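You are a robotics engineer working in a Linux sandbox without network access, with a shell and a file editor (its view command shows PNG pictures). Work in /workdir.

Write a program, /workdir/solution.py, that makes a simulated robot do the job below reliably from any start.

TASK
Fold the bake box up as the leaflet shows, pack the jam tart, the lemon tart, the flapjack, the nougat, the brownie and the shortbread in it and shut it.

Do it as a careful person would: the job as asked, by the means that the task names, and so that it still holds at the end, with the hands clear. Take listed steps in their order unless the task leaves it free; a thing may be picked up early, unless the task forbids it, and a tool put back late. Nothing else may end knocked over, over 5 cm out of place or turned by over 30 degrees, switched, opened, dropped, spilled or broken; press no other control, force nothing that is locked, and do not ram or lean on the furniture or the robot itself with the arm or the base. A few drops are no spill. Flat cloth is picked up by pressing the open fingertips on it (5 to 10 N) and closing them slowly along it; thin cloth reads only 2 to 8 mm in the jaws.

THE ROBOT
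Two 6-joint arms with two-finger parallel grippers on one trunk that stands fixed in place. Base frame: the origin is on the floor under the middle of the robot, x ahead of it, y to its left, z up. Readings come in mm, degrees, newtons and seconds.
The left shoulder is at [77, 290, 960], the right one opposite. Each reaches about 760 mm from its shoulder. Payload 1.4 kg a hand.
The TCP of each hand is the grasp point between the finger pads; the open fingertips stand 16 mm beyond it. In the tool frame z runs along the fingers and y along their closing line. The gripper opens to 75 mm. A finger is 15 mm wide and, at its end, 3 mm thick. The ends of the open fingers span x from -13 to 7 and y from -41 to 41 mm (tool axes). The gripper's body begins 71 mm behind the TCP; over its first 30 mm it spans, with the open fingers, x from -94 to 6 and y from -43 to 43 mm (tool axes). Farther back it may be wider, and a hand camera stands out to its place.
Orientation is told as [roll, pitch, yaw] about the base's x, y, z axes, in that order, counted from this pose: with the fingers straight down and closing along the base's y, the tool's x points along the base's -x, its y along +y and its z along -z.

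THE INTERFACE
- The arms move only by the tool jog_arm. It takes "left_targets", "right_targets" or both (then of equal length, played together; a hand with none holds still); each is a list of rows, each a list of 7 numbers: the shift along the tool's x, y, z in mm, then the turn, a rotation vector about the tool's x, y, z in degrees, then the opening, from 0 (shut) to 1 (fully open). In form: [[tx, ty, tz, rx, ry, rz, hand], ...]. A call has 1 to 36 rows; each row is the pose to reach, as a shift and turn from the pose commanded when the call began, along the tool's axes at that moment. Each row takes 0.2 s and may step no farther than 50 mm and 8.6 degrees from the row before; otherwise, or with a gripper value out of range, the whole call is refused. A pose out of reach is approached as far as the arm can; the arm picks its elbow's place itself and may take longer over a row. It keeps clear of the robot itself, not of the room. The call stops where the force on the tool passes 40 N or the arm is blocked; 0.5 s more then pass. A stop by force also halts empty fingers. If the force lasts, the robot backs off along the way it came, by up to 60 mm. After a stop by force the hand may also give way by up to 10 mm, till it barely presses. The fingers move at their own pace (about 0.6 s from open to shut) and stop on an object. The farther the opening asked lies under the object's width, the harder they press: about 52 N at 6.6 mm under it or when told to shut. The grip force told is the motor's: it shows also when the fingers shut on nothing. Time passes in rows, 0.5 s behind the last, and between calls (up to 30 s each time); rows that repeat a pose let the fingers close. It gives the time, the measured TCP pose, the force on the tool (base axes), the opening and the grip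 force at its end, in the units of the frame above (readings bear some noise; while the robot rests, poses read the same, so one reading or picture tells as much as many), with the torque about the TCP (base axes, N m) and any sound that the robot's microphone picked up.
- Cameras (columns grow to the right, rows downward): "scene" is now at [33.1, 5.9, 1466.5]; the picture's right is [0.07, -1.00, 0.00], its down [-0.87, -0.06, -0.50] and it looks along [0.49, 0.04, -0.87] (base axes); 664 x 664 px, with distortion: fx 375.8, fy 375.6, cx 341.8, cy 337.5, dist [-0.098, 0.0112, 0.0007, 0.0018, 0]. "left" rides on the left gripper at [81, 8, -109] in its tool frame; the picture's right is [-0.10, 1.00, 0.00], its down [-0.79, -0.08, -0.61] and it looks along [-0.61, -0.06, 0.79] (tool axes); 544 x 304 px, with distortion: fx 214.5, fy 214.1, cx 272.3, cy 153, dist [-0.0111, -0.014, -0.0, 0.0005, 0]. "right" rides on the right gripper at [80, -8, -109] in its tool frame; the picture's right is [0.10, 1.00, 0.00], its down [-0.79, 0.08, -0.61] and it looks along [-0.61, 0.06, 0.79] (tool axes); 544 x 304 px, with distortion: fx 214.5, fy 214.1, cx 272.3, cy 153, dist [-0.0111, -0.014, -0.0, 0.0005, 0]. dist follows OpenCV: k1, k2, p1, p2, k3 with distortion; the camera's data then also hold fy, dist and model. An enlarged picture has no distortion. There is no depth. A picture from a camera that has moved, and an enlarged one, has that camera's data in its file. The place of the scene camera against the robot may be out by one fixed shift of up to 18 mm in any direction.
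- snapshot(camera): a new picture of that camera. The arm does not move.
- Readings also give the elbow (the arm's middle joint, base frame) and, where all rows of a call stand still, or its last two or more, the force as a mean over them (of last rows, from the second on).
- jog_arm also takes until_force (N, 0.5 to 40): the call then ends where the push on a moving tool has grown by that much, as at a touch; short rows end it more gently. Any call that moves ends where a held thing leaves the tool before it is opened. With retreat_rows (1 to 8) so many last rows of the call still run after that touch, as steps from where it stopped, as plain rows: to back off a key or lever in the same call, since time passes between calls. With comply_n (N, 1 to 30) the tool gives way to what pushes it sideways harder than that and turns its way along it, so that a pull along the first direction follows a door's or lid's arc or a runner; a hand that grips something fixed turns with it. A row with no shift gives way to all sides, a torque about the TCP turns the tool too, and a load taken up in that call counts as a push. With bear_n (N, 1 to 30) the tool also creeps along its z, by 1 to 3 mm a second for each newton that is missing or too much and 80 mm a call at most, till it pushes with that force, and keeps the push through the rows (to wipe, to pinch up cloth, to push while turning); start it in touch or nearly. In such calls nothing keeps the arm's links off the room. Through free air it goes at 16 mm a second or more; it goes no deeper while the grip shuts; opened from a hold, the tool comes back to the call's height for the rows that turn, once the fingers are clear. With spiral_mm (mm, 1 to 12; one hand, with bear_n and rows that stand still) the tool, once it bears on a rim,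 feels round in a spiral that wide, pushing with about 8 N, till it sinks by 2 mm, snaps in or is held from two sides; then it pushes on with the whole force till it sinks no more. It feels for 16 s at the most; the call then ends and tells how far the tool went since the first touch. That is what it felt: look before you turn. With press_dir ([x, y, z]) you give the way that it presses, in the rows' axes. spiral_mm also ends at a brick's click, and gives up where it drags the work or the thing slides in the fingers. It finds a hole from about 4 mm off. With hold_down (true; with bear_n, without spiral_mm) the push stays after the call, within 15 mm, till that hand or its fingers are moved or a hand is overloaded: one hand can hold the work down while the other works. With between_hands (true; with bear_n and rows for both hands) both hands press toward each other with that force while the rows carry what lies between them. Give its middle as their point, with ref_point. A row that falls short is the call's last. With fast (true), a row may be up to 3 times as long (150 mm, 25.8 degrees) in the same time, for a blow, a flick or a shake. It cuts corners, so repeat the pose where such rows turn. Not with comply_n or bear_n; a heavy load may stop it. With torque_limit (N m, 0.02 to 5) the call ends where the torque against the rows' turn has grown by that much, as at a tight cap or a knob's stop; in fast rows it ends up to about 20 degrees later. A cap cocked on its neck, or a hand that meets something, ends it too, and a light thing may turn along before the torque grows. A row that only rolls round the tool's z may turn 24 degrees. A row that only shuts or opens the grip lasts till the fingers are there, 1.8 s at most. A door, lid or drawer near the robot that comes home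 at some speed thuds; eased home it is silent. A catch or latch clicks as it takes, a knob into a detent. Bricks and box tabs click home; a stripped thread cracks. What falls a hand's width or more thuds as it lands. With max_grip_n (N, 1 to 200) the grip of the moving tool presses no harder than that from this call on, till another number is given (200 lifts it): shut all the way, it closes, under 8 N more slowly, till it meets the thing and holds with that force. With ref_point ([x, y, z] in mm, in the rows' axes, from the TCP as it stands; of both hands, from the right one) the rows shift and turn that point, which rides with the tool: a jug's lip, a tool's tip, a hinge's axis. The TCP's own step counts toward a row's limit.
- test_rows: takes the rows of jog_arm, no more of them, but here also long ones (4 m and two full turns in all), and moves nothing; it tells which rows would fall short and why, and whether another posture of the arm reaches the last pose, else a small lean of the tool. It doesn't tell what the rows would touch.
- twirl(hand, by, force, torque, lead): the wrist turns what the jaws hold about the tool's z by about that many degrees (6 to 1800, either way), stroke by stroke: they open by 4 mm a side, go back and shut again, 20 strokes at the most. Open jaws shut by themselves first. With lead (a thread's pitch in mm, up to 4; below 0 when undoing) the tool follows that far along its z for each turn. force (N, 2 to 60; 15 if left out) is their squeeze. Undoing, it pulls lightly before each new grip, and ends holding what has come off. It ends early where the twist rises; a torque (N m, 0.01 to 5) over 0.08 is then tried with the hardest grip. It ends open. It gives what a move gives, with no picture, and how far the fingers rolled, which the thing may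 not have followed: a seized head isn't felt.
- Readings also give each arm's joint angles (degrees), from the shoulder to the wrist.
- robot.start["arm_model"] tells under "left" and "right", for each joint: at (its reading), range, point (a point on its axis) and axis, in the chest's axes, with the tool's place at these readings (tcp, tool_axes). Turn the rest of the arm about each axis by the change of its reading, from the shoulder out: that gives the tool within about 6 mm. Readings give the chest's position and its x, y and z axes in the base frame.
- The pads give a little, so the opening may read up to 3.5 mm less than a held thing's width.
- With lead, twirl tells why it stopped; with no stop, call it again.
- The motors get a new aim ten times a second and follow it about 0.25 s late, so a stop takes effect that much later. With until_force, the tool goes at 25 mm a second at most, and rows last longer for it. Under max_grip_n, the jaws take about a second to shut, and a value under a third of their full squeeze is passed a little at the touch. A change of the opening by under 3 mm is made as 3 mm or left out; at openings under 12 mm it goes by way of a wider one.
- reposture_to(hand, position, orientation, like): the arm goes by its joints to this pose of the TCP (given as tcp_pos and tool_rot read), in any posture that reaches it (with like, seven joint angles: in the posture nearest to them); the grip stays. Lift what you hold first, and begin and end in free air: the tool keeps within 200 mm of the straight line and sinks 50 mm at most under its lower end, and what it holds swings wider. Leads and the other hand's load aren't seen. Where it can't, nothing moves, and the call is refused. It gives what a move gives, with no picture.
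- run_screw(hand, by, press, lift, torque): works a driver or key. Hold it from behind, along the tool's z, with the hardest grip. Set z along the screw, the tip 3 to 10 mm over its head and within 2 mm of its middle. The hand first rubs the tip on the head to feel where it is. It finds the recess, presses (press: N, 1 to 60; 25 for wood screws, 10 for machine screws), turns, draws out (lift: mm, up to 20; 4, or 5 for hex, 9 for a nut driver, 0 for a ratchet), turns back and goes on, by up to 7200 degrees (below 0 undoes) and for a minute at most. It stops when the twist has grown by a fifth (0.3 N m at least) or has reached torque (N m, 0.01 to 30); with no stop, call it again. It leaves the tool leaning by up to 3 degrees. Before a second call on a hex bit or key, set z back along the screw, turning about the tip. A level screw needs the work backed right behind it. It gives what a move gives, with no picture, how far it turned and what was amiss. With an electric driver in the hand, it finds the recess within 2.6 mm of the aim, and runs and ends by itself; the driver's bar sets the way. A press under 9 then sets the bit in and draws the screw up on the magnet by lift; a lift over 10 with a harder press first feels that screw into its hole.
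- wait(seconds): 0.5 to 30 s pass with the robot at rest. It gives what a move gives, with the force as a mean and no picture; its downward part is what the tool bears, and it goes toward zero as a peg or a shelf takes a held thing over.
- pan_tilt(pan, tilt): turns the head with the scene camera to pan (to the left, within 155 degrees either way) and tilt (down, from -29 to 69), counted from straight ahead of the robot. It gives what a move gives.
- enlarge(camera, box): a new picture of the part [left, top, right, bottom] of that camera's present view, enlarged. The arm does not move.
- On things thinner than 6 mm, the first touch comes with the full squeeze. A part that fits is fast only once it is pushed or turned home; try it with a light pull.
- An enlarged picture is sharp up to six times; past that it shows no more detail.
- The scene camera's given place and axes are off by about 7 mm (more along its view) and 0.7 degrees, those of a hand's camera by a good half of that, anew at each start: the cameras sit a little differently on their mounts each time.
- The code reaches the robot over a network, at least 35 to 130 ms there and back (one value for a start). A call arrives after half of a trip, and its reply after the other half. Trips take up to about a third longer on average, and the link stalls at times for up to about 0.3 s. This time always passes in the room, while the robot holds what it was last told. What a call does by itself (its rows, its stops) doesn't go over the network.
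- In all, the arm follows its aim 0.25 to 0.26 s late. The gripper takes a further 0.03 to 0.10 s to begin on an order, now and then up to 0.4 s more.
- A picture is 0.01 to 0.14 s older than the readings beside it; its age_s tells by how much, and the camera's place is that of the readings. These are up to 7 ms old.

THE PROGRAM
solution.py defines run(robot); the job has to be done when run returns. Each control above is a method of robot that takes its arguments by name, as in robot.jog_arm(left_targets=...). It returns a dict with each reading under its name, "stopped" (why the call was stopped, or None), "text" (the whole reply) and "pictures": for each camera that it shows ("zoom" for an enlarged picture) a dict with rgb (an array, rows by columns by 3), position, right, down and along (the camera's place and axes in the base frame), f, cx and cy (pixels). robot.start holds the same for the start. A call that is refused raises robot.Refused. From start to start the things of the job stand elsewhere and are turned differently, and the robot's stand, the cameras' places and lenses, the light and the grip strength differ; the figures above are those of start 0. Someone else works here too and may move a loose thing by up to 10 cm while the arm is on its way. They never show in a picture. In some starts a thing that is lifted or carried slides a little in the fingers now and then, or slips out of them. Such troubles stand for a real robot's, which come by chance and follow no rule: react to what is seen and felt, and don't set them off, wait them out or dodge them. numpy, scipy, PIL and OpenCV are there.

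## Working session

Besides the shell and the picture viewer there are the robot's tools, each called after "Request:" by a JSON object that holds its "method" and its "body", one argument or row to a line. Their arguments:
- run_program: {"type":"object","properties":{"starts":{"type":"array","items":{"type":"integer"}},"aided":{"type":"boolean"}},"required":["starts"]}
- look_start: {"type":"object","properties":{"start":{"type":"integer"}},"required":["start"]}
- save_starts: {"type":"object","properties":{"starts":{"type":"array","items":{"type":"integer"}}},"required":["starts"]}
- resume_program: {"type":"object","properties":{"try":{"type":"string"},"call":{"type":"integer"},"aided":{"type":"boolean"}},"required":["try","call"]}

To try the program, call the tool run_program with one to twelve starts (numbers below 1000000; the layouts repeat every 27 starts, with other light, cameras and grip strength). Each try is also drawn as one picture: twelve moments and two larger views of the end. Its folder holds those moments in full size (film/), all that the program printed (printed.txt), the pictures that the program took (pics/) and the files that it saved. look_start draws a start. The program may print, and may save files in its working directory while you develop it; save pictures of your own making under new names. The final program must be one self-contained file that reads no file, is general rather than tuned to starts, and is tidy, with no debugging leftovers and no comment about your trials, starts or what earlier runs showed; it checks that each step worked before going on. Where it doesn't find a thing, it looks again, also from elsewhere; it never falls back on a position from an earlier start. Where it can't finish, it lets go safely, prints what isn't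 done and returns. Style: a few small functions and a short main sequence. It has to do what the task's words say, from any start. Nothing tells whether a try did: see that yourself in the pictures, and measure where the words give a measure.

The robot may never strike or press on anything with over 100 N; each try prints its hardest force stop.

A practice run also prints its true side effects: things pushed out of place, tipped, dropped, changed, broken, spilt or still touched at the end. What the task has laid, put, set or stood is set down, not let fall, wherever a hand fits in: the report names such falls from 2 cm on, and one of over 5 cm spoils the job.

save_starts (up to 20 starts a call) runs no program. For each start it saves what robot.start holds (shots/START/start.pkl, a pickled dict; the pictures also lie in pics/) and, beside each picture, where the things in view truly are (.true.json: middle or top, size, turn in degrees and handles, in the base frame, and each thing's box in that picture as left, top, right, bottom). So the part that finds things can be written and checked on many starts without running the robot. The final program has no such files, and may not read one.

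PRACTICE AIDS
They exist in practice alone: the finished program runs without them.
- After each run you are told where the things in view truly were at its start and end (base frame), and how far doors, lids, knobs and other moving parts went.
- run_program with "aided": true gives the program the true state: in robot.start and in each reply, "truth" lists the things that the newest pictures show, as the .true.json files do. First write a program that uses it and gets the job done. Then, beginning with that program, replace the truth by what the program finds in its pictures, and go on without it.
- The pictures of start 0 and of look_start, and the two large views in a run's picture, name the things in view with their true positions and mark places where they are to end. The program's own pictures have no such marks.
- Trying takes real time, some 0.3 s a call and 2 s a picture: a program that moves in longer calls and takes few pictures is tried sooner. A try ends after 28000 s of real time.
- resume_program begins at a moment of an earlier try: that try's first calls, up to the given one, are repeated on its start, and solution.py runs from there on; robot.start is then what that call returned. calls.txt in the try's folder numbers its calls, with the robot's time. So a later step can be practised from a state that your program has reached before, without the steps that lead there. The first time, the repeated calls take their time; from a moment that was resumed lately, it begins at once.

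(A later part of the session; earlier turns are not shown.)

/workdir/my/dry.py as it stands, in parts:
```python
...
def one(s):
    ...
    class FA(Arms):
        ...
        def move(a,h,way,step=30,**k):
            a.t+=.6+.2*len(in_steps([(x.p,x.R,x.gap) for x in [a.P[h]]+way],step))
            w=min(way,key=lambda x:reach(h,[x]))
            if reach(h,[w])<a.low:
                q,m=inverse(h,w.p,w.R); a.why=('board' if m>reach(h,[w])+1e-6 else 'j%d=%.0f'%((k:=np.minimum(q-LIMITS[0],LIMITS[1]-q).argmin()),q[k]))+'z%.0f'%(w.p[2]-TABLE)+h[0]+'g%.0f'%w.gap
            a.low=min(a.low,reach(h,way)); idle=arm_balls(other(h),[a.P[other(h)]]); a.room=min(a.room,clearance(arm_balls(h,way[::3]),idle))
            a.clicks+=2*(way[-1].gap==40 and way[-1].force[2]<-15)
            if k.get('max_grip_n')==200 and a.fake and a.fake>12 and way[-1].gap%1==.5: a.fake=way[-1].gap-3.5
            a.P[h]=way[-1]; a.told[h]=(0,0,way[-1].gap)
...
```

```bash
cd /workdir && sed -i "s/'j%d=%.0f'%((k:=np.minimum(q-LIMITS\[0\],LIMITS\[1\]-q).argmin()),q\[k\])/'j%d=%.0f'%((jj:=np.minimum(q-LIMITS[0],LIMITS[1]-q).argmin()),q[jj])/" my/dry.py && cat src/d_plan.py src/e_fold.py
```

```text
class Jaws:
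    """Poses of a hand that closes across a crease. Tilt raises the outer finger; lean and along suit the arm's reach."""

    def __init__(self, box, name, sign, lean, along):
        crease, self.out, _ = box.crease(name)
        self.sign, self.across = sign, np.cross(self.out, UP)
        self.foot = np.array([*crease[:2], TABLE]) + along * self.across
        self.level = turn(self.out, lean) @ np.column_stack([-sign * self.across, sign * self.out, -UP])
        self.sideways = self.across * (self.level[:, 2] @ self.across) / self.level[2, 2]

    def __call__(self, inward, height, tilt, gap, push=(0, 0), finger=-1, squeeze=0.0, share=0.0):
        """The inner (-1) or outer (1) fingertip lies so far inward of the crease and so high, and pushes (inward, down)."""
        pose = Pose(self.foot - inward * self.out + height * (UP + self.sideways), turn(self.across, tilt) @ self.level,
                    gap - squeeze, -push[0] * self.out - push[1] * UP, TIP + finger * self.sign * gap / 2 * Y)
        pose.point = pose.point - finger * share * gap * self.out
        return pose


def jaw_styles(alongs, leans=(-20, -10, 0, 10, 20)):
    return {(sign, lean, along): 0.4 * abs(lean) + 0.04 * abs(along) for sign in (1, -1) for lean in leans for along in alongs}


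def room_round(pose, balls):
    """How far the hand keeps from these balls, and its body from what may lie on the table."""
    hull = pose.hull()
    return min(clearance(np.c_[hull, np.full(len(hull), -1.5)], balls), hull[FINGER_SIDE == 0, 2].min() - TABLE - 22)


BULK = np.array([[-44, 0, -166, 60], [-44, 0, -86, 62], [88, 0, -118, 28], [-15, 0, -15, 35]])


class Work:
    """A hand's piece of work: its key poses in each style, the styles' costs, and the other hand's work that helps with it."""

    def __init__(self, box, keys, styles, touched, helper=None, hands=HANDS, berth=10):
        home = box.but(place=(0, 0, 0))
        walls, ways = home.balls(touched), [keys(home, *style) for style in styles]
        room = np.array([min(room_round(pose, walls) for pose in way) for way in ways])
        self.keys, self.styles, self.helper, self.hands = keys, list(styles), helper, hands
        self.costs = np.array(list(styles.values())) + 2 * np.maximum(0, berth - room)
        self.p, self.R = np.array([[x.p for x in way] for way in ways]), np.array([[x.R for x in way] for way in ways])
        self.bulk = np.array([[[*(x.p + x.R @ ball[:3]), ball[3]] for x in way for ball in BULK] for way in ways])
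        if helper:
            self.apart = np.array([[clearance(mine, theirs) for theirs in helper.bulk] for mine in self.bulk])

    def scores(self, hand, places):
        """How well the hand can work in each style with the box at each of the places, leaving room for the other hand."""
        Z = turn(UP, places[:, 2])[:, None, None]
        p = (Z @ self.p[..., None])[..., 0] + places[:, None, None] * [1, 1, 0]
        scores = np.minimum(leeway(hand, p, Z @ self.R).min(-1), 25) - self.costs
        if self.helper:
            pairs = np.minimum(self.helper.scores(other(hand), places)[:, None], (self.apart - 15) / 1.5 - self.helper.costs)
            scores = np.minimum(scores, pairs.max(2) + 4) + 0.01 * scores
        return scores


def pin_pose(box, spot, yaw, tilt):
    """Both fingertips press the box down at the spot (u, v)."""
    return Pose(box.at(*spot, CARD), aim(box.place[2] + yaw, tilt, 0), 70, -23 * UP)


def pin_work(box, spots):
    """The ways to pin the box at one of the spots, each of which has its cost."""
    styles = {(spot, yaw, tilt): cost + 0.12 * abs(tilt) for spot, cost in spots.items() for yaw in range(0, 360, 30)
              for tilt in (0, 15, 30, 42, -20) if abs(spot[0]) + 35 * abs(np.sin(np.radians(yaw))) < 80}
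    return Work(box, lambda *style: [pin_pose(*style)], styles, (), berth=16)


def best_plan(work, box, hand, scores):
    """The plan (score, hand, style, the other hand's style) for the best of the styles, with the arms clear of each other."""
    style, helper = work.styles[scores.argmax()], work.helper
    if not helper:
        return scores.max(), hand, style, None
    keys, helps, best = work.keys(box, *style), helper.scores(other(hand), box.place[None])[0], (-99, None)
    busy = arm_balls(hand, keys + [keys[1].shifted(90 * UP)])
    helps = np.minimum(helps, work.apart[scores.argmax()] / 1.5 - helper.costs)
    for i in np.argsort(-helps):
        if helps[i] <= max(best[0], -8):
            break
        room = clearance(arm_balls(other(hand), helper.keys(box, *helper.styles[i])), busy)
        best = max(best, (min(helps[i], room - 25 - helper.costs[i]), helper.styles[i]), key=lambda b: b[0])
    return min(scores.max(), best[0] + 4), hand, style, best[1]


def plan_here(work, box):
    return max((best_plan(work, box, hand, work.scores(hand, box.place[None])[0]) for hand in work.hands), key=lambda p: p[0])


def grip_work(box, sides):
    """The ways to take one of these side walls between the fingers."""
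    def keys(box, side, sign, lean):
        astride = Jaws(box, side, sign, lean, 0)(-2 - 0.35 * (90 - box.angles[side]), 22, 0, 38, finger=0)
        return [astride, astride.shifted(0 * UP, 0)]
    styles = {(side, sign, lean): 0.15 * abs(lean) for side in sides for sign in (1, -1) for lean in (-30, -15, 0, 15, 30)}
    return Work(box, keys, styles, sides)


def push_work(box):
    """The ways to push the flat blank straight at its centre of weight, with both fingertips on the table against an edge."""
    def keys(box, heading, roll, tilt):
        yaw = box.place[2] + heading
        ahead, R = polar(X, Y, yaw), aim(yaw, tilt, roll)
        corner = max(([-8, 0, 15.5], [5, 0, 15.5]), key=lambda point: R @ point @ (0.2 * ahead - UP))
        spot = box.at(*{0: (-138, 55), 90: (0, -175), 180: (138, 55), 270: (0, 305)}[heading])
        return [Pose(spot - away * ahead, R, 70, force * ahead - 5 * UP, np.array(corner)) for away, force in ((18, 0), (0, 2))]
    styles = {(heading, roll, tilt): 0.1 * abs(tilt) for heading in range(0, 360, 90) for roll in (0, 180) for tilt in range(-36, 37, 12)}
    return Work(box, keys, styles, (), berth=0)


def slide_work(box):
    """The box is slid by a side wall, or pushed while none stands."""
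    sides = [side for side in SIDES if box.angles[side] > 70]
    return grip_work(box, sides) if sides else push_work(box)


def room_at(box, table, places):
    """Above 0 at the places where the box lies on the table, clear of all else."""
    points = box.but(place=(0, 0, 0)).footprint()
    spots = (points @ turn(UP, -places[:, 2]))[..., :2] + places[:, None, :2]
    return table.free(spots, 15 if box.height() > 40 else 60, np.interp(points[:, 2] - TABLE, [3, 50], [23, -15])).min(1)


def slides(box, table):
    """The places that one or two straight slides lead to, cheapest first: (cost, place, (shift, hand, style) of the first slide)."""
    size, step, grips = np.array([17, 21, 37]), np.array([20, 20, 10]), slide_work(box)
    start = np.clip(np.rint((box.place - [250, 10, box.place[2] - 180]) / step), 0, size - 1)
    cells = np.array(list(np.ndindex(*size)))
    places = box.place + (cells - start) * step
    room = room_at(box, table, places)
    holds = np.full((len(places), 2, len(grips.styles)), -99, 'f4')
    for part in np.array_split(np.nonzero(room > min(0, room_at(box, table, box.place[None])[0] - 4))[0], 20):
        holds[part] = np.stack([grips.scores(hand, places[part]) for hand in HANDS], 1)
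    ends = np.nonzero((room > 0) & (holds.max((1, 2)) > 3))[0]

    def from_cell(cell):
        line = np.rint(np.linspace(cell, cells[ends], 9)).astype(int)
        worst = holds.reshape(*size, -1)[tuple(np.moveaxis(line, -1, 0))].min(0)
        shift = (cells[ends] - cell) * step
        if grips.styles[0][0] not in SIDES:
            aheads = np.array([polar(X, Y, box.place[2] + heading) for heading, _, _ in grips.styles * 2])
            worst[np.linalg.norm(np.cross(shift[:, None] * [1, 1, 9], aheads), axis=2) > 0.2 * shift @ aheads.T] = -99
        cost = 1 + 0.012 * np.hypot(*shift[:, :2].T) + 0.02 * np.abs(shift[:, 2]) + np.maximum(0, 14 - worst.max(1))
        return np.where(worst.max(1) > 3, cost, np.inf), worst.argmax(1)
    direct, grip = from_cell(start)
    costs, first = direct.copy(), np.arange(len(ends))
    for hub in np.random.default_rng(0).permutation(np.nonzero(direct < 12)[0])[:2400 // holds[0].size]:
        total = direct[hub] + from_cell(cells[ends[hub]])[0]
        first[total < costs], costs = hub, np.minimum(costs, total)
    costs += 0.015 * np.hypot(*(places[ends, :2] - [380, 160]).T) + 0.03 * np.abs((places[ends, 2] + 195) % 360 - 180)
    hand, style = np.divmod(grip[first], len(grips.styles))
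    return [(costs[i], places[ends[i]], (places[ends[first[i]]] - box.place, HANDS[hand[i]], grips.styles[style[i]]))
            for i in np.argsort(costs) if costs[i] < np.inf]


def plan_move(work, box, table):
    """The work's score at the best place that the box can be slid to, and the first slide on the way there."""
    options, tried, best = slides(box, table), [], (-999, -999, None)
    for batch in (options[i:i + 200] for i in range(0, len(options), 200)):
        costs, places = (np.array([option[k] for option in batch]) for k in (0, 1))
        if 25 - work.costs.min() - costs[0] < best[0] + 2:
            break
        for hand in work.hands:
            scores = work.scores(hand, places)
            hopes = scores.max(1) - costs
            for i in np.argsort(-hopes):
                if hopes[i] > max(best[0] + 1, -25) and not any(hand == h and np.abs(places[i] - p).sum() < 35 for h, p in tried):
                    tried.append((hand, places[i]))
                    score = best_plan(work, box.but(place=places[i]), hand, scores[i])[0]
                    best = max(best, (score - costs[i], score, batch[i][2]), key=lambda b: b[0])
    return best[1:]


PRESS = 25
FLAPS = {'left side': 47.2, 'right side': 47.2, 'wall top': 50.6, 'left lid wing': 38, 'right lid wing': 38, 'lid flap': 38}


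def flap_work(box, name, failed=()):
    def keys(box, *style):
        jaws = Jaws(box, name, *style)
        return [jaws(20, CARD, -3, 75), jaws(60 if name in SIDES else 30, CARD, 38, 25)]
    styles = jaw_styles((-30, 0, 30) if name in SIDES else (-16, 0, 16))
    return Work(box, keys, {style: cost + 4 * failed.count(style) for style, cost in styles.items()}, family(name))


def nip_stroke(arms, hand, jaws, depth, length, rest, top):
    """One fingertip pins the card down while the other nips the flap's edge, and the hand tilts to lift it."""
    span, height = polar(X, Y, rest)[:2] * length
    arms.move(hand, [jaws(depth, CARD, -2.5, span + depth, (0, PRESS), squeeze=13, share=0.3)] * 5, max_grip_n=12)
    if arms.gap(hand) < span + depth - 11:
        return
    inside = arms.gap(hand) - span

    def chord(tilt):
        run, rise = polar(X, Y, tilt)[:2] * inside
        return run + np.sqrt(max(length ** 2 - (rise + height) ** 2, 400))
    steps = [(-2.5, 0.2), (-2.5, 0.1), (-2, 0), (-1, 0), (0, 0), (1, 0), (2.5, 0)] if rest < 8 else [(-1, 0.1), (1, 0)]
    steps += [(tilt, 0) for tilt in np.r_[np.arange(4, top, 3.5), [top] * 12]]
    arms.move(hand, [jaws(depth, CARD, tilt, chord(tilt), (0, PRESS), squeeze=8, share=share) for tilt, share in steps])
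    note('  stroke %.1f/%.1f chord %.1f' % (inside, depth, chord(top)), hand)
    arms.move(hand, [jaws(depth, CARD, top / 2, min(75, chord(top) + 10), (0, 14)), jaws(depth, CARD, 0, 75, (0, 7))], 12)


def overfold(arms, hand, jaws, depth, length):
    """Shuts the jaws on a raised flap, folds it far past upright and presses it down, as the card springs back by almost half."""
    arms.move(hand, [jaws(depth, CARD, 0, gap, (0, 20)) for gap in np.r_[np.arange(72, depth + 4, -4), [depth + 4] * 2]], max_grip_n=10)
    if arms.gap(hand) > depth + 9:
        arms.move(hand, [jaws(depth, CARD, 0, 75, (0, 7))], 12)
        return False
    way = [jaws(depth, CARD, tilt, (depth * np.sin(np.radians(angle)) + 2) / np.cos(np.radians(angle - 90 - tilt)), (0, 22), share=0.3)
           for angle, tilt in [(88 + tilt, tilt) for tilt in range(4, 37, 4)] + [(angle, 36) for angle in range(128, 149, 4)]]
    radius = 0.62 * depth
    press = [jaws(*(radius * polar(-X, Y, angle) + 3 * Y)[:2], tilt, way[-1].gap, (0, load), finger=1)
             for angle, tilt, load in ((144, 28, 17), (149, 15, 34), (141, 33, 5))]
    firm = bool(radius > 0.6 * length)
    arms.move(hand, way, max_grip_n=20)
    note('  tilted', hand)
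    arms.move(hand, press[:2] if firm else way[-1:], max_grip_n=20)
    arms.wait(5 if firm else 1)
    note('  over %.1f %s' % (way[-1].gap, arms.reply[hand + '_force']), hand)
    arms.move(hand, press[2:] * firm + [jaws(depth, CARD, 30, depth + 8, (0, 6)), jaws(depth, CARD, 15, 72, (0, 4)), jaws(depth, 8, 0, 75)], 14)
    return True


def land(job, hand, jaws, depth, gap=75):
    """Sets the inner fingertip down on the card, with the outer one beyond the flap's edge."""
    job.hover(hand, jaws(depth, 40, -2.5, gap))
    job.arms.move(hand, [jaws(depth, height, -2.5, gap) for height in (40, 22, 9, 4, -1, -1)]
                  + [jaws(depth, CARD, -2.5, gap, (0, 22), share=0.3)] * 2, 12)


def fold_flap(job, name, wanted):
    """Folds a flap with one hand until it rests at the wanted angle."""
    length, locked, presses, failed = FLAPS[name], 36 if wanted > 60 else 90, 0, []
    for _ in range(12):
        if job.box.bend(name) >= wanted - 2 * max(0, presses - 2):
            return
        hand, style = job.stage(flap_work(job.box, name, failed), name)
        rest, jaws = job.box.bend(name), Jaws(job.box, name, *style)
        depth = min(68 - length * np.cos(np.radians(rest)), 30 if rest < locked or name == 'wall top' else 1.27 * length)
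        land(job, hand, jaws, depth)
        if rest < locked:
            nip_stroke(job.arms, hand, jaws, depth, length, rest, 26 if rest < 8 else 36)
            job.suppose(name, rest + 15)
        elif overfold(job.arms, hand, jaws, depth, length):
            job.suppose(name, 80)
            presses += 1
        else:
            locked = min(rest + 4, 55)
        job.survey()
        failed += [style] * bool(job.box.bend(name) < rest + 3)
    raise Trouble(f'the {name} does not stay up')


def ear_pose(box, name, angle, face, spin, toward, tilt):
    """The rear one of two fingers astride an ear touches it at this angle. The fingers' straight edge, which turns along
    by the share spin, and their lean are told as angles of the ear."""
    def heading(a):
        return np.degrees(np.arctan2(*polar(out, inward, a)[1::-1]))
    crease, out, inward = box.crease(name)
    along = np.cross(out, inward)
    crease = crease + along * (TABLE + 14 - crease[2]) / along[2]
    edge = face + spin * np.clip(angle, 0, 70)
    R = aim(heading(toward), tilt, heading(edge) + 180 - heading(toward))
    rear = np.sign(R[:, 1] @ polar(out, inward, edge + (90 if face > 45 else -90)))
    finger = (HAND[FINGER_SIDE == rear] - TIP) @ R.T
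    ray, push = polar(out, inward, angle), polar(out, inward, angle + 90)
    push = unit(push * [1, 1, 0])
    low, high = (np.max(finger[finger[:, 2] < height] @ push) for height in (8, 40))
    tip = crease + 42 * ray - (high + CARD / 2) * push
    pose = Pose([*tip[:2], TABLE + 13 + 34 * max(0, rear * R[2, 1])], R, 34, push * np.clip(angle / 100, 0, 1.3), TIP + 17 * rear * Y)
    pose.overhang, pose.clear = high - low, pose.shifted(-19 * push)
    return pose


def ear_work(box, name, failed=()):
    """Pushed high up, an ear tips its side over and jams on the floor, so the fingertip has to lead."""
    def keys(box, *style):
        return [ear_pose(box, name, min(box.angles[name], 0), *style).clear, ear_pose(box, name, 70, *style), ear_pose(box, name, 148, *style)]
    turns = [(180, 0), (180, 0.6), (150, 0), (120, 0), (90, 0.5), (0, 1), (20, 1)]
    walls, leans = box.balls(), [(0, 0)] + list(itertools.product(range(0, 360, 30), (12, 24, 36)))
    styles = {style: 0.2 * ear_pose(box, name, 148, *style).overhang + 2 * style[1] + 0.02 * abs(style[2] - 180) + 0.15 * style[3] + 5 * failed.count(style)
              for style in (a + b for a in turns for b in leans)
              if max(ear_pose(box, name, angle, *style).overhang for angle in (5, 30, 55)) < 2 and room_round(keys(box, *style)[0].shifted(25 * UP), walls) > 7}
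    pins = {(u, v): abs(v) / 90 for v in (0, 100, -115, 160, 215) for u in (-40, 40)}
    return Work(box, keys, styles, [name], pin_work(box, pins))


def fold_ear(job, name):
    """Sweeps an ear round until it rests square to its side."""
    failed, wanted = [], 83 if 'back' in name else 76
    for again, peak in enumerate((152, 160, 166, 166)):
        if job.box.angles[name] > wanted - again:
            return
        hand, style = job.stage(ear_work(job.box, name, failed), name)
        way = [ear_pose(job.box, name, angle, *style) for angle in np.linspace(job.box.angles[name], peak, 14)]
        job.hover(hand, way[0].clear)
        job.arms.move(hand, [way[0].clear, way[0].clear] + way[:-1], 14)
        job.arms.follow(hand, way[-2:] + [copy.copy(way[-1])], 2)
        job.arms.wait(6)
        note('  swept')
        back = [ear_pose(job.box, name, angle, *style).shifted(0 * UP) for angle in np.linspace(peak, 65, 7)]
        job.arms.move(hand, back + [back[-1].shifted(55 * UP)], 14)
        job.suppose(name, 70)
        job.survey()
        failed += [style] * bool(job.box.angles[name] < 69 or again)
    job.expect(name, 74)


def scoop_pose(jaws, gap):
    """The outer fingertip slides in under the raised inner wall, so that the jaws shut right at the front wall's end."""
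    return jaws(-47.2 - 0.78 * gap, 0, -0.2 * gap, gap, (0, 7), finger=1)


def carry_pose(jaws, wall, gap, force=0):
    """The upright jaws hold the wall top, and the front wall stands at this angle."""
    tip = CARD * Y + 47.2 * polar(-X, Y, wall)
    return jaws(*tip[:2], 0, gap, force * polar(-Y, X, wall)[:2], finger=0)


def carry_work(box):
    """The pin is near the crease, or the base would come up with the wall."""
    def keys(box, *style):
        jaws = Jaws(box, 'front wall', *style)
        return [scoop_pose(jaws, 70)] + [carry_pose(jaws, wall, 8) for wall in (0, 85)]
    pins = pin_work(box, {(u, v): (v + 25) / 10 for v in (-25, -5, 15) for u in (0, -35, 35)})
    return Work(box, keys, jaw_styles((-50, -20, 0, 20, 50), range(-30, 31, 10)), family('front wall') + EARS[::2], pins)


def raise_front(job):
    """Pinches the wall top upright, which breaks its crease, and carries the front wall up by it."""
    arms = job.arms
    hand, style = job.stage(carry_work(job.box), 'front wall', 'wall top')
    jaws = Jaws(job.box, 'front wall', *style)
    way = [scoop_pose(jaws, gap) for gap in [70, *range(70, 9, -4), 0, 0, 0, 0]]
    job.hover(hand, way[0])
    arms.move(hand, [way[0].shifted(height * UP) for height in (30, 4)] + way, 12, max_grip_n=60)
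    arms.wait(3)
    note('  pinched', hand)
    if not 1 < arms.gap(hand) < 6:
        raise Trouble('the wall top is not in the fingers')
    arms.follow(hand, [carry_pose(jaws, wall, 0, min(4, wall / 4)) for wall in [*np.linspace(8, 88, 10), 88]], 4)
    arms.wait(3)
    note('  carried', hand)
    back = [carry_pose(jaws, wall, gap, force) for wall, gap, force in ((80, 0, 3), (68, 0, 1.5), (55, 0, 0), (50, 44, 0), (50, 44, 0))]
    arms.move(hand, back + [back[-1].shifted(60 * UP + 15 * jaws.out)], 12)
    job.suppose('front wall', 40)
    job.suppose('wall top', 32)
    job.survey()
    job.expect('front wall', 28)


def roll_pose(jaws, wall, fold, force=(0, 0), play=7):
    """The inner fingertip is on the inner wall, which is folded so far from the front wall. The outer one has this play."""
    links = (47.2, wall), (6.7, wall + min(fold, 95)), (26, wall + fold), (CARD / 2, wall + fold - 90)
    tip = CARD / 2 * Y + sum(length * polar(-X, Y, angle) for length, angle in links)
    chord = tip - 26 * polar(-X, Y, wall) + (CARD / 2 + play) * X
    return jaws(*tip[:2], -min(np.degrees(np.arctan2(chord[1], chord[0])), 50), np.linalg.norm(chord), force)


def roll_way(box, jaws):
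    """The front wall is stood up first. Only then is the inner wall rolled down, or it would push the ears away."""
    rest, fold = box.angles['front wall'], min(box.bend('wall top'), 120)
    way = [roll_pose(jaws, rest - 10, fold - 12)]
    for wall, bend, force in np.linspace((rest, fold, 0), (88, max(fold, 50), 4), 6):
        way.append(roll_pose(jaws, wall, bend, force * polar(-Y, X, wall + 30)[:2]))
    for bend in np.linspace(bend, 142, 10)[1:]:
        way.append(roll_pose(jaws, 90, bend, (np.interp(bend, [100, 142], [3.5, -2]), np.interp(bend, [50, 80, 110], [2, 5, 12]))))
    return way


def roll_work(box):
    def keys(box, *style):
        jaws = Jaws(box, 'front wall', *style)
        return [*roll_way(box, jaws)[::5], jaws(8, 20, 3, 10)]
    pins = {(u, v): abs(v - 100) / 40 for v in (100, 45, 160) for u in (0, -40, 40)}
    return Work(box, keys, jaw_styles((-16, 0, 16)), family('front wall') + EARS[::2], pin_work(box, pins))


def roll_front(job):
    """Rolls the inner wall down over the ears, squeezes its tabs along the floor and drags them down into their slots."""
    arms = job.arms
    hand, style = job.stage(roll_work(job.box), 'front wall', 'wall top')
    jaws = Jaws(job.box, 'front wall', *style)
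    way = roll_way(job.box, jaws)
    job.hover(hand, way[0].shifted(10 * UP + 15 * jaws.out))
    arms.follow(hand, way, 8, tries=3)
    note('  rolled', hand)
    way = [roll_pose(jaws, 90, fold, (1, force), play) for fold, force, play in np.linspace((142, 13, 3), (160, 5, -1), 8)]
    for _ in range(3):
        way += [jaws(-CARD / 2, 26, tilt, 9.5, (1, 2), finger=1, squeeze=8) for tilt in (4, 0, -4, -8, -11, -11, -11, -8, -5, -2, 0, 0)]
        arms.move(hand, way, max_grip_n=60)
        note('  squeezed %.1f' % (arms.pose(hand).point[2] - TABLE), hand)
        way, height, down = [], arms.pose(hand).point[2] - TABLE, 7.3 < arms.gap(hand) < 11
        drag = [jaws(-CARD / 2, height - 4, tilt, 9.5, (1, 14), finger=1, squeeze=8) for tilt in (0, 3, 6, 9)]
        drag = drag[:1] + [pose for pose in drag if reach(hand, [pose]) > -3]
        arms.move(hand, drag + drag[-1:] * 3, max_grip_n=16)
        note('  dragged %.1f' % (arms.pose(hand).point[2] - TABLE), hand)
        if arms.clicks >= 2:
            break
    loose = jaws(3.2, 24, 0, 30 if down else 72, finger=0)
    arms.move(hand, [loose] * 4 + [loose.shifted(55 * UP)], 12)
    note('  loose', hand)
    if not down:
        raise Trouble('the inner wall does not go down')
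    job.box = job.box.but(dict.fromkeys(family('front wall'), 90))


def press_tabs(job):
    """Presses on the wall top with both fingertips, harder and harder, until the tabs click into their slots."""
    def keys(box, yaw, tilt, inward=5.5, force=0):
        return [Pose(box.at(0, inward - 76.5, 50), aim(box.place[2] + yaw, tilt, 0), 40, -force * UP)]
    arms, styles = job.arms, {(yaw, tilt): 0.6 * abs(tilt) for yaw in (90, 270) for tilt in range(-15, 16, 5)}
    job.survey()
    hand, style = job.stage(Work(job.box, keys, styles, PANELS), 'front wall', 'wall top')
    job.hover(hand, *keys(job.box, *style))
    for inward in (5.5, 9.5, 1.5):
        top, = keys(job.box, *style, inward)
        arms.follow(hand, [top.shifted(14 * UP), top.shifted(7 * UP)], 2)
        for force in (2, 9, 16, 23, 29):
            arms.move(hand, keys(job.box, *style, inward, force) * 3, 10)
            note('  press %s %s' % (force, np.round((arms.pose(hand).point - top.point) @ job.box.frame('base')[0], 1)))
            if arms.clicks >= 2 or arms.pose(hand).point[2] < TABLE + 40:
                break
        arms.move(hand, [top, top.shifted(20 * UP)], 10)
        if arms.clicks >= 2:
            return
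    raise Trouble('the tabs do not click home')


def lock_front(job):
    """Locks the front wall round the ears, and with them the sides."""
    for part in (roll_front, press_tabs):
        if job.arms.clicks < 2:
            part(job)
    job.locked, job.creases_at_work = family('front wall') + SIDES + EARS[::2], ()
    job.box = job.box.but(dict.fromkeys(job.locked, 90))
    job.survey()


def square_side(job, name):
    """Pinches a side wall upright: where it leans out, its ear stands too high for the inner wall to pass."""
    hand, style = job.stage(grip_work(job.box, [name]), name)
    jaws = Jaws(job.box, *style, 0)
    way = [jaws(-5, 72, 0, 38, finger=0), jaws(-2, 22, 0, 38, finger=0)] + [jaws(1.5, 22, 4, 0, finger=0)] * 12
    job.hover(hand, way[1])
    job.arms.move(hand, way, 14, max_grip_n=12)
    note('  squared', hand)
    if not 1.2 < job.arms.gap(hand) < 6:
        raise Trouble(f'the {name} is not in the fingers')
    job.arms.move(hand, [jaws(1, 22, 2, 10, finger=0), way[1], way[1], way[0]], 14)
    job.survey()
```

```bash
cd /workdir && cat src/f_pack.py src/g_shut.py
```

```text
PAD, PLAY = np.array([-3, 0, 11.0]), 20


def pick_pose(name, spot, twist, lean):
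    """The open jaws round a pastry that lies at the spot."""
    length, width, height = FOOD[name][:3]
    return Pose(spot[:3] + height / 2 * UP, aim(spot[3] + twist, lean, 0), PLAY + (length if twist % 180 else width), tool_point=PAD)


def best_pick(job, hand, name, liked=15, facing=None):
    """How well this hand can take the pastry, and in which style."""
    things = np.vstack([job.box.balls()] + [[*(spot[:3] + 9 * UP), 21] for n, spot in job.food.items() if n != name])
    options = []
    for twist, lean in itertools.product(range(0, 360, 15 if 'tart' in name else 90), range(-20, 46, 5)):
        pose = pick_pose(name, job.food[name], twist, lean)
        cost = 0.3 * abs(lean - liked) + (FOOD[name].length + PLAY - pose.gap) + 2 * max(0, 6 - room_round(pose, things))
        cost += 0 if facing is None else 0.2 * np.linalg.norm(spin_of(facing.T @ pose.R))
        options.append((min(reach(hand, [pose, pose.shifted(50 * UP)]), 20) - cost, (twist, lean)))
    return max(options)


def in_box(box, spot):
    """A spot's coordinates (u, v) on the box's base, or None where it lies outside."""
    R, t = box.frame('base')
    place = ((spot[:3] - t) @ R)[:2]
    return place if np.all(np.abs(place) < [88, 74]) else None


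def free_slot(job, name):
    """The pastry's own slot, or the nearest free place where another pastry has come to lie on it."""
    places = np.array([FOOD[name].slot, *itertools.product(range(-54, 55, 6), range(-36, 37, 6))])
    room = cdist(places, [*job.packed.values(), (999, 999)]).min(1)
    return places[np.argmax(np.minimum(room, 46) - 0.03 * np.linalg.norm(places - places[0], axis=1))]


def slot_pose(box, name, slot, twist, lean, gap):
    return Pose(box.at(*slot, CARD + FOOD[name].height / 2), aim(box.place[2] + twist, lean, 0), gap, tool_point=PAD)


def slot_work(box, name, slot, hand, liked):
    """The ways to set a pastry down, at best with the lean that it was taken with."""
    def keys(box, *style):
        return [slot_pose(box, name, slot, *style, FOOD[name].length + 6).shifted(height * UP) for height in (0, 62)]
    styles = {(twist, lean): 0.5 * abs(lean - liked) for twist in range(0, 360, 90) for lean in range(-5, 41, 5)}
    return Work(box, keys, styles, (), hands=[hand])


def close_lightly(arms, hand, pose, lag):
    """Shuts the jaws with the least force from the pastry's size on. They go by jerks, so a firm grip is held where it is."""
    size = pose.gap - PLAY
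    for force in (1, 1.5, 2):
        arms.follow(hand, [pose, pose], 3, lag)
        for pose.gap, most in ((size + 0.5, 200), (0, force)):
            arms.move(hand, [pose], max_grip_n=most)
        note('  took it - - %.1f' % (size - arms.gap(hand)), hand)
        if size - 13 < arms.gap(hand) < size - 4:
            pose.gap = arms.gap(hand)
            arms.move(hand, [pose], max_grip_n=200)
        if size - 13 < arms.gap(hand) < size - 1.4:
            return pose.shifted(0 * UP)
        pose = pose.shifted(2 * UP, size + 10)
    raise Trouble('the fingers do not close on the pastry')


def pick_up(job, hand, name, lean):
    """Looks at a pastry from above, feels for what it stands on and takes it in a light grip. Gives the pose and its lean."""
    arms = job.arms
    above = pick_pose(name, job.food[name], *best_pick(job, hand, name, lean)[1]).shifted(50 * UP, 75)
    arms.travel(hand, above)
    sight = job.look_at_food(hand, name)
    style = best_pick(job, hand, name, lean, above.R)[1]
    pose = pick_pose(name, job.food[name], *style)
    lag = arms.follow(hand, [pose.shifted(35 * UP), pose.shifted(22 * UP)], 3)
    arms.follow(hand, [pose.shifted(-11 * UP)], 3, lag)
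    higher = np.clip(arms.pose(hand).p[2] - pose.p[2] + 5, -6, 14)
    note('  felt %.1f' % higher)
    return close_lightly(arms, hand, pose.shifted(higher * sight / max(sight[2], 0.35) - UP), lag), style[1]


def set_down(arms, hand, pose):
    """Lowers a pastry and opens the fingers just as it lands."""
    lag = arms.follow(hand, [pose.shifted(height * UP) for height in (55, 30, 14)], 3)
    way = [pose.shifted(0 * UP)] + [pose.shifted(0 * UP, arms.gap(hand) + 10)] * 4
    way[0].extra = way[1].extra = lag
    note('  put', hand)
    arms.laden = False
    arms.move(hand, way[:1] + way, 7)
    arms.move(hand, [way[1].shifted(60 * UP)], 7, max_grip_n=200)


def best_carrier(job, name, slot):
    """The work at the slot for the hand that best reaches the pastry."""
    options = []
    for hand in HANDS:
        score, (_, lean) = best_pick(job, hand, name)
        work = slot_work(job.box, name, slot, hand, lean)
        options += [(score + 0.1 * plan_here(work, job.box)[0], hand, work)] * int(score > -15)
    note('picks %s' % [(round(o[0]), o[1]) for o in options])
    if not options:
        raise Trouble(f'no hand reaches the {name}')
    return max(options)[2]


def carry(job, name, slot):
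    """Carries a pastry to its slot, just over the walls. If the box is not ready for it, it is put back."""
    arms = job.arms
    hand, style = job.stage(best_carrier(job, name, slot))
    taken, lean = pick_up(job, hand, name, style[1])
    arms.laden, goal = True, slot_pose(job.box, name, slot, *style, taken.gap)
    try:
        arms.travel(hand, goal.shifted(70 * UP), 80)
        job.check_box()
        set_down(arms, hand, goal.shifted(0.2 * abs(lean - style[1]) * UP))
    except Trouble:
        if arms.laden:
            arms.travel(hand, taken.shifted(70 * UP), 80)
            set_down(arms, hand, taken)
        raise
    finally:
        arms.laden = False


def pack(job, name):
    """Puts a pastry in the box, unless it lies there, and sees to it that it has not stayed behind."""
    slot = in_box(job.box, job.find_food(name)[name])
    if slot is None:
        slot = free_slot(job, name)
        carry(job, name, slot)
        job.food[name] = np.r_[job.box.at(*slot), 0]
        now = job.find_food().get(name)
        if now is not None and in_box(job.box, now) is None:
            raise Trouble(f'the {name} has not come along')
    job.packed[name] = slot


def lift_pose(box, angles, sign, lean, along, gap=26, pull=0):
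    """The jaws astride the lid flap, pulling along the lid, with the back wall, the lid and the flap at these angles."""
    box = box.but(dict(zip(('back wall', 'lid', 'lid flap'), angles)))
    R, t = box.frame('lid flap')
    return Pose(t + R @ [along, 281, 0], R @ turn(UP, lean) @ np.column_stack([sign * X, sign * UP, -Y]), gap, pull * box.frame('lid')[0][:, 1])


def lift_work(box):
    def keys(box, *style):
        return [lift_pose(box, (*angles, 66), *style) for angles in ((30, 0), (box.angles['back wall'], box.angles['lid']), (60, 0))]
    return Work(box, keys, jaw_styles((-35, 0, 35)), family('lid'), pin_work(box, {(u, v): (5 - v) / 25 for v in (5, -20) for u in (0, -35, 35)}))


def raise_back(job):
    """Takes the lid by its flap and lifts it taut, so that the back wall stays partly up."""
    if job.box.angles['back wall'] >= 16:
        return
    hand, style = job.stage(lift_work(job.box), 'back wall', 'lid')
    rest = job.box.angles['back wall'], job.box.angles['lid'], max(job.box.angles['lid flap'], 58)
    start = lift_pose(job.box, rest, *style)
    job.hover(hand, start.shifted(-45 * start.R[:, 2]))
    job.arms.move(hand, [start.shifted(-45 * start.R[:, 2]), start] + [start.shifted(0 * UP, 1)] * 5, 12, max_grip_n=15)
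    note('  pinched', hand)
    job.arms.follow(hand, [lift_pose(job.box, (*angles, 66), *style, 1, 4) for angles in np.linspace(rest[:2], (60, 0), 7)], 3)
    job.arms.wait(4)
    note('  lifted', hand)
    way = [lift_pose(job.box, (wall, 0, 60), *style, gap) for wall, gap in [(42, 1), (24, 1)] + [(24, 30)] * 3]
    job.arms.move(hand, way + [way[-1].shifted(-45 * way[-1].R[:, 2])], 14)
    job.suppose('back wall', 24)
    job.survey()
    job.expect('back wall', 16)


def lid_pose(jaws, lid, gap=72, force=0):
    """The inner finger holds the lid at this angle, and the outer one is behind the back wall."""
    along = np.interp(lid, [0, 55, 66, 90], [122, 60, 53, 48])
    tip = 50 * Y + along * polar(Y, X, lid)
    return jaws(*tip[:2], -30, gap, ((130 / along + force) * polar(X, Y, min(lid + 15, 80)))[:2])


def swing_way(box, jaws):
    """The inner finger pushes the lid's end until the back wall stands. Then it wipes down the lid, so that the box does not tip."""
    way, lid = [], min(box.angles['lid'], 40)
    rest = min(box.angles['back wall'], 85 - lid)
    for wall, back, below in [(rest, 45, 28), *np.linspace((rest, 10, 28), (85 - lid, 5, 22), 10)]:
        tip = 47.2 * polar(-X, Y, wall) + 143.3 * polar(-X, Y, wall + lid) - [back, below, 0]
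        way.append(jaws(tip[0], max(tip[1], 12), -30, np.clip(2 * tip[1] - 20, 6, 72)))
    return way + [lid_pose(jaws, lid) for lid in np.linspace(5, 55, 11)]


def shut_work(box):
    def rear_keys(box, *style):
        jaws = Jaws(box, 'back wall', *style)
        return swing_way(box, jaws)[::5] + [lid_pose(jaws, 90)]

    def front_keys(box, *style):
        jaws = Jaws(box, 'front wall', *style)
        return [jaws(-6, 36, -30, 72), jaws(14, 56, -10, 72), jaws(25, 95, -22, 72)]
    return Work(box, rear_keys, jaw_styles((-20, 0, 20)), PANELS, Work(box, front_keys, jaw_styles((-20, 0, 20)), PANELS))


def shut(job):
    """One hand swings the lid over and holds it; the other props the box, then bends the lid flap in and presses the lid home."""
    arms = job.arms
    raise_back(job)
    rear, style, front_style = job.plan(shut_work(job.box), 'back wall', 'lid')
    front = other(rear)
    ahead = Jaws(job.box, 'front wall', *front_style)
    job.hover(front, ahead(-80, 16, -30, 72, finger=1))
    behind = Jaws(job.box, 'back wall', *style)
    arms.follow(front, [ahead(-80, 16, -30, 72, finger=1), ahead(-68, 10, -30, 72, finger=1)], 2)
    arms.move(front, [ahead(-68, 0, -30, 72, (0, force), finger=1) for force in (0, 12)], 10)
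    arms.travel(rear, swing_way(job.box, behind)[0], job.box.height() + 70)
    arms.move(rear, swing_way(job.box, behind), 10)
    zoom(job, 'swung')
    arms.move(front, [ahead(-68, 0, -30, 72, finger=1), ahead(-30, 50, -26, 72), ahead(-36, 57, -10, 72)], 10)
    lag = arms.follow(rear, [lid_pose(behind, lid, gap) for lid, gap in ((58, 72), (62, 72), (65, 64), (65, 58))], 4)
    zoom(job, 'held')
    tuck = [ahead(inward, 57, -10, 72, (force, 0)) for inward, force in ((-20, 0), (-10, 1), (0, 2), (9, 3), (14, 3), (14, 3))]
    arms.follow(front, tuck, 4)
    zoom(job, 'tucked')
    lag = arms.follow(rear, [lid_pose(behind, lid, 58, 2) for lid in (69, 73)], 12, lag)
    note('  half')
    arms.move(front, [tuck[3]], 4)
    arms.follow(rear, [lid_pose(behind, lid, 58, 2) for lid in (77, 81, 83, 83)], 12, lag)
    zoom(job, 'lowered')
    arms.move(front, [ahead(-15, 60, -14, 72), ahead(-15, 100, -22, 72), ahead(22, 100, -22, 72)], 12)
    zoom(job, 'out')
    arms.move(front, [ahead(22, 50, -22, 72, (0, force)) for force in (3, 3, 8, 8, 16, 16, 16)], 8)
    arms.wait(20)
    arms.move(rear, [lid_pose(behind, 90, 72).shifted(height * UP) for height in (10, 50)], 10)
    arms.move(front, [ahead(22, 50, -22, 72), ahead(22, 100, -22, 72)], 8)
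    job.box = job.box.but({name: 90 for name in family('back wall') + EARS})
    job.survey()
    zoom(job, 'end')
    job.expect('lid', 175 - job.box.angles['back wall'])
```

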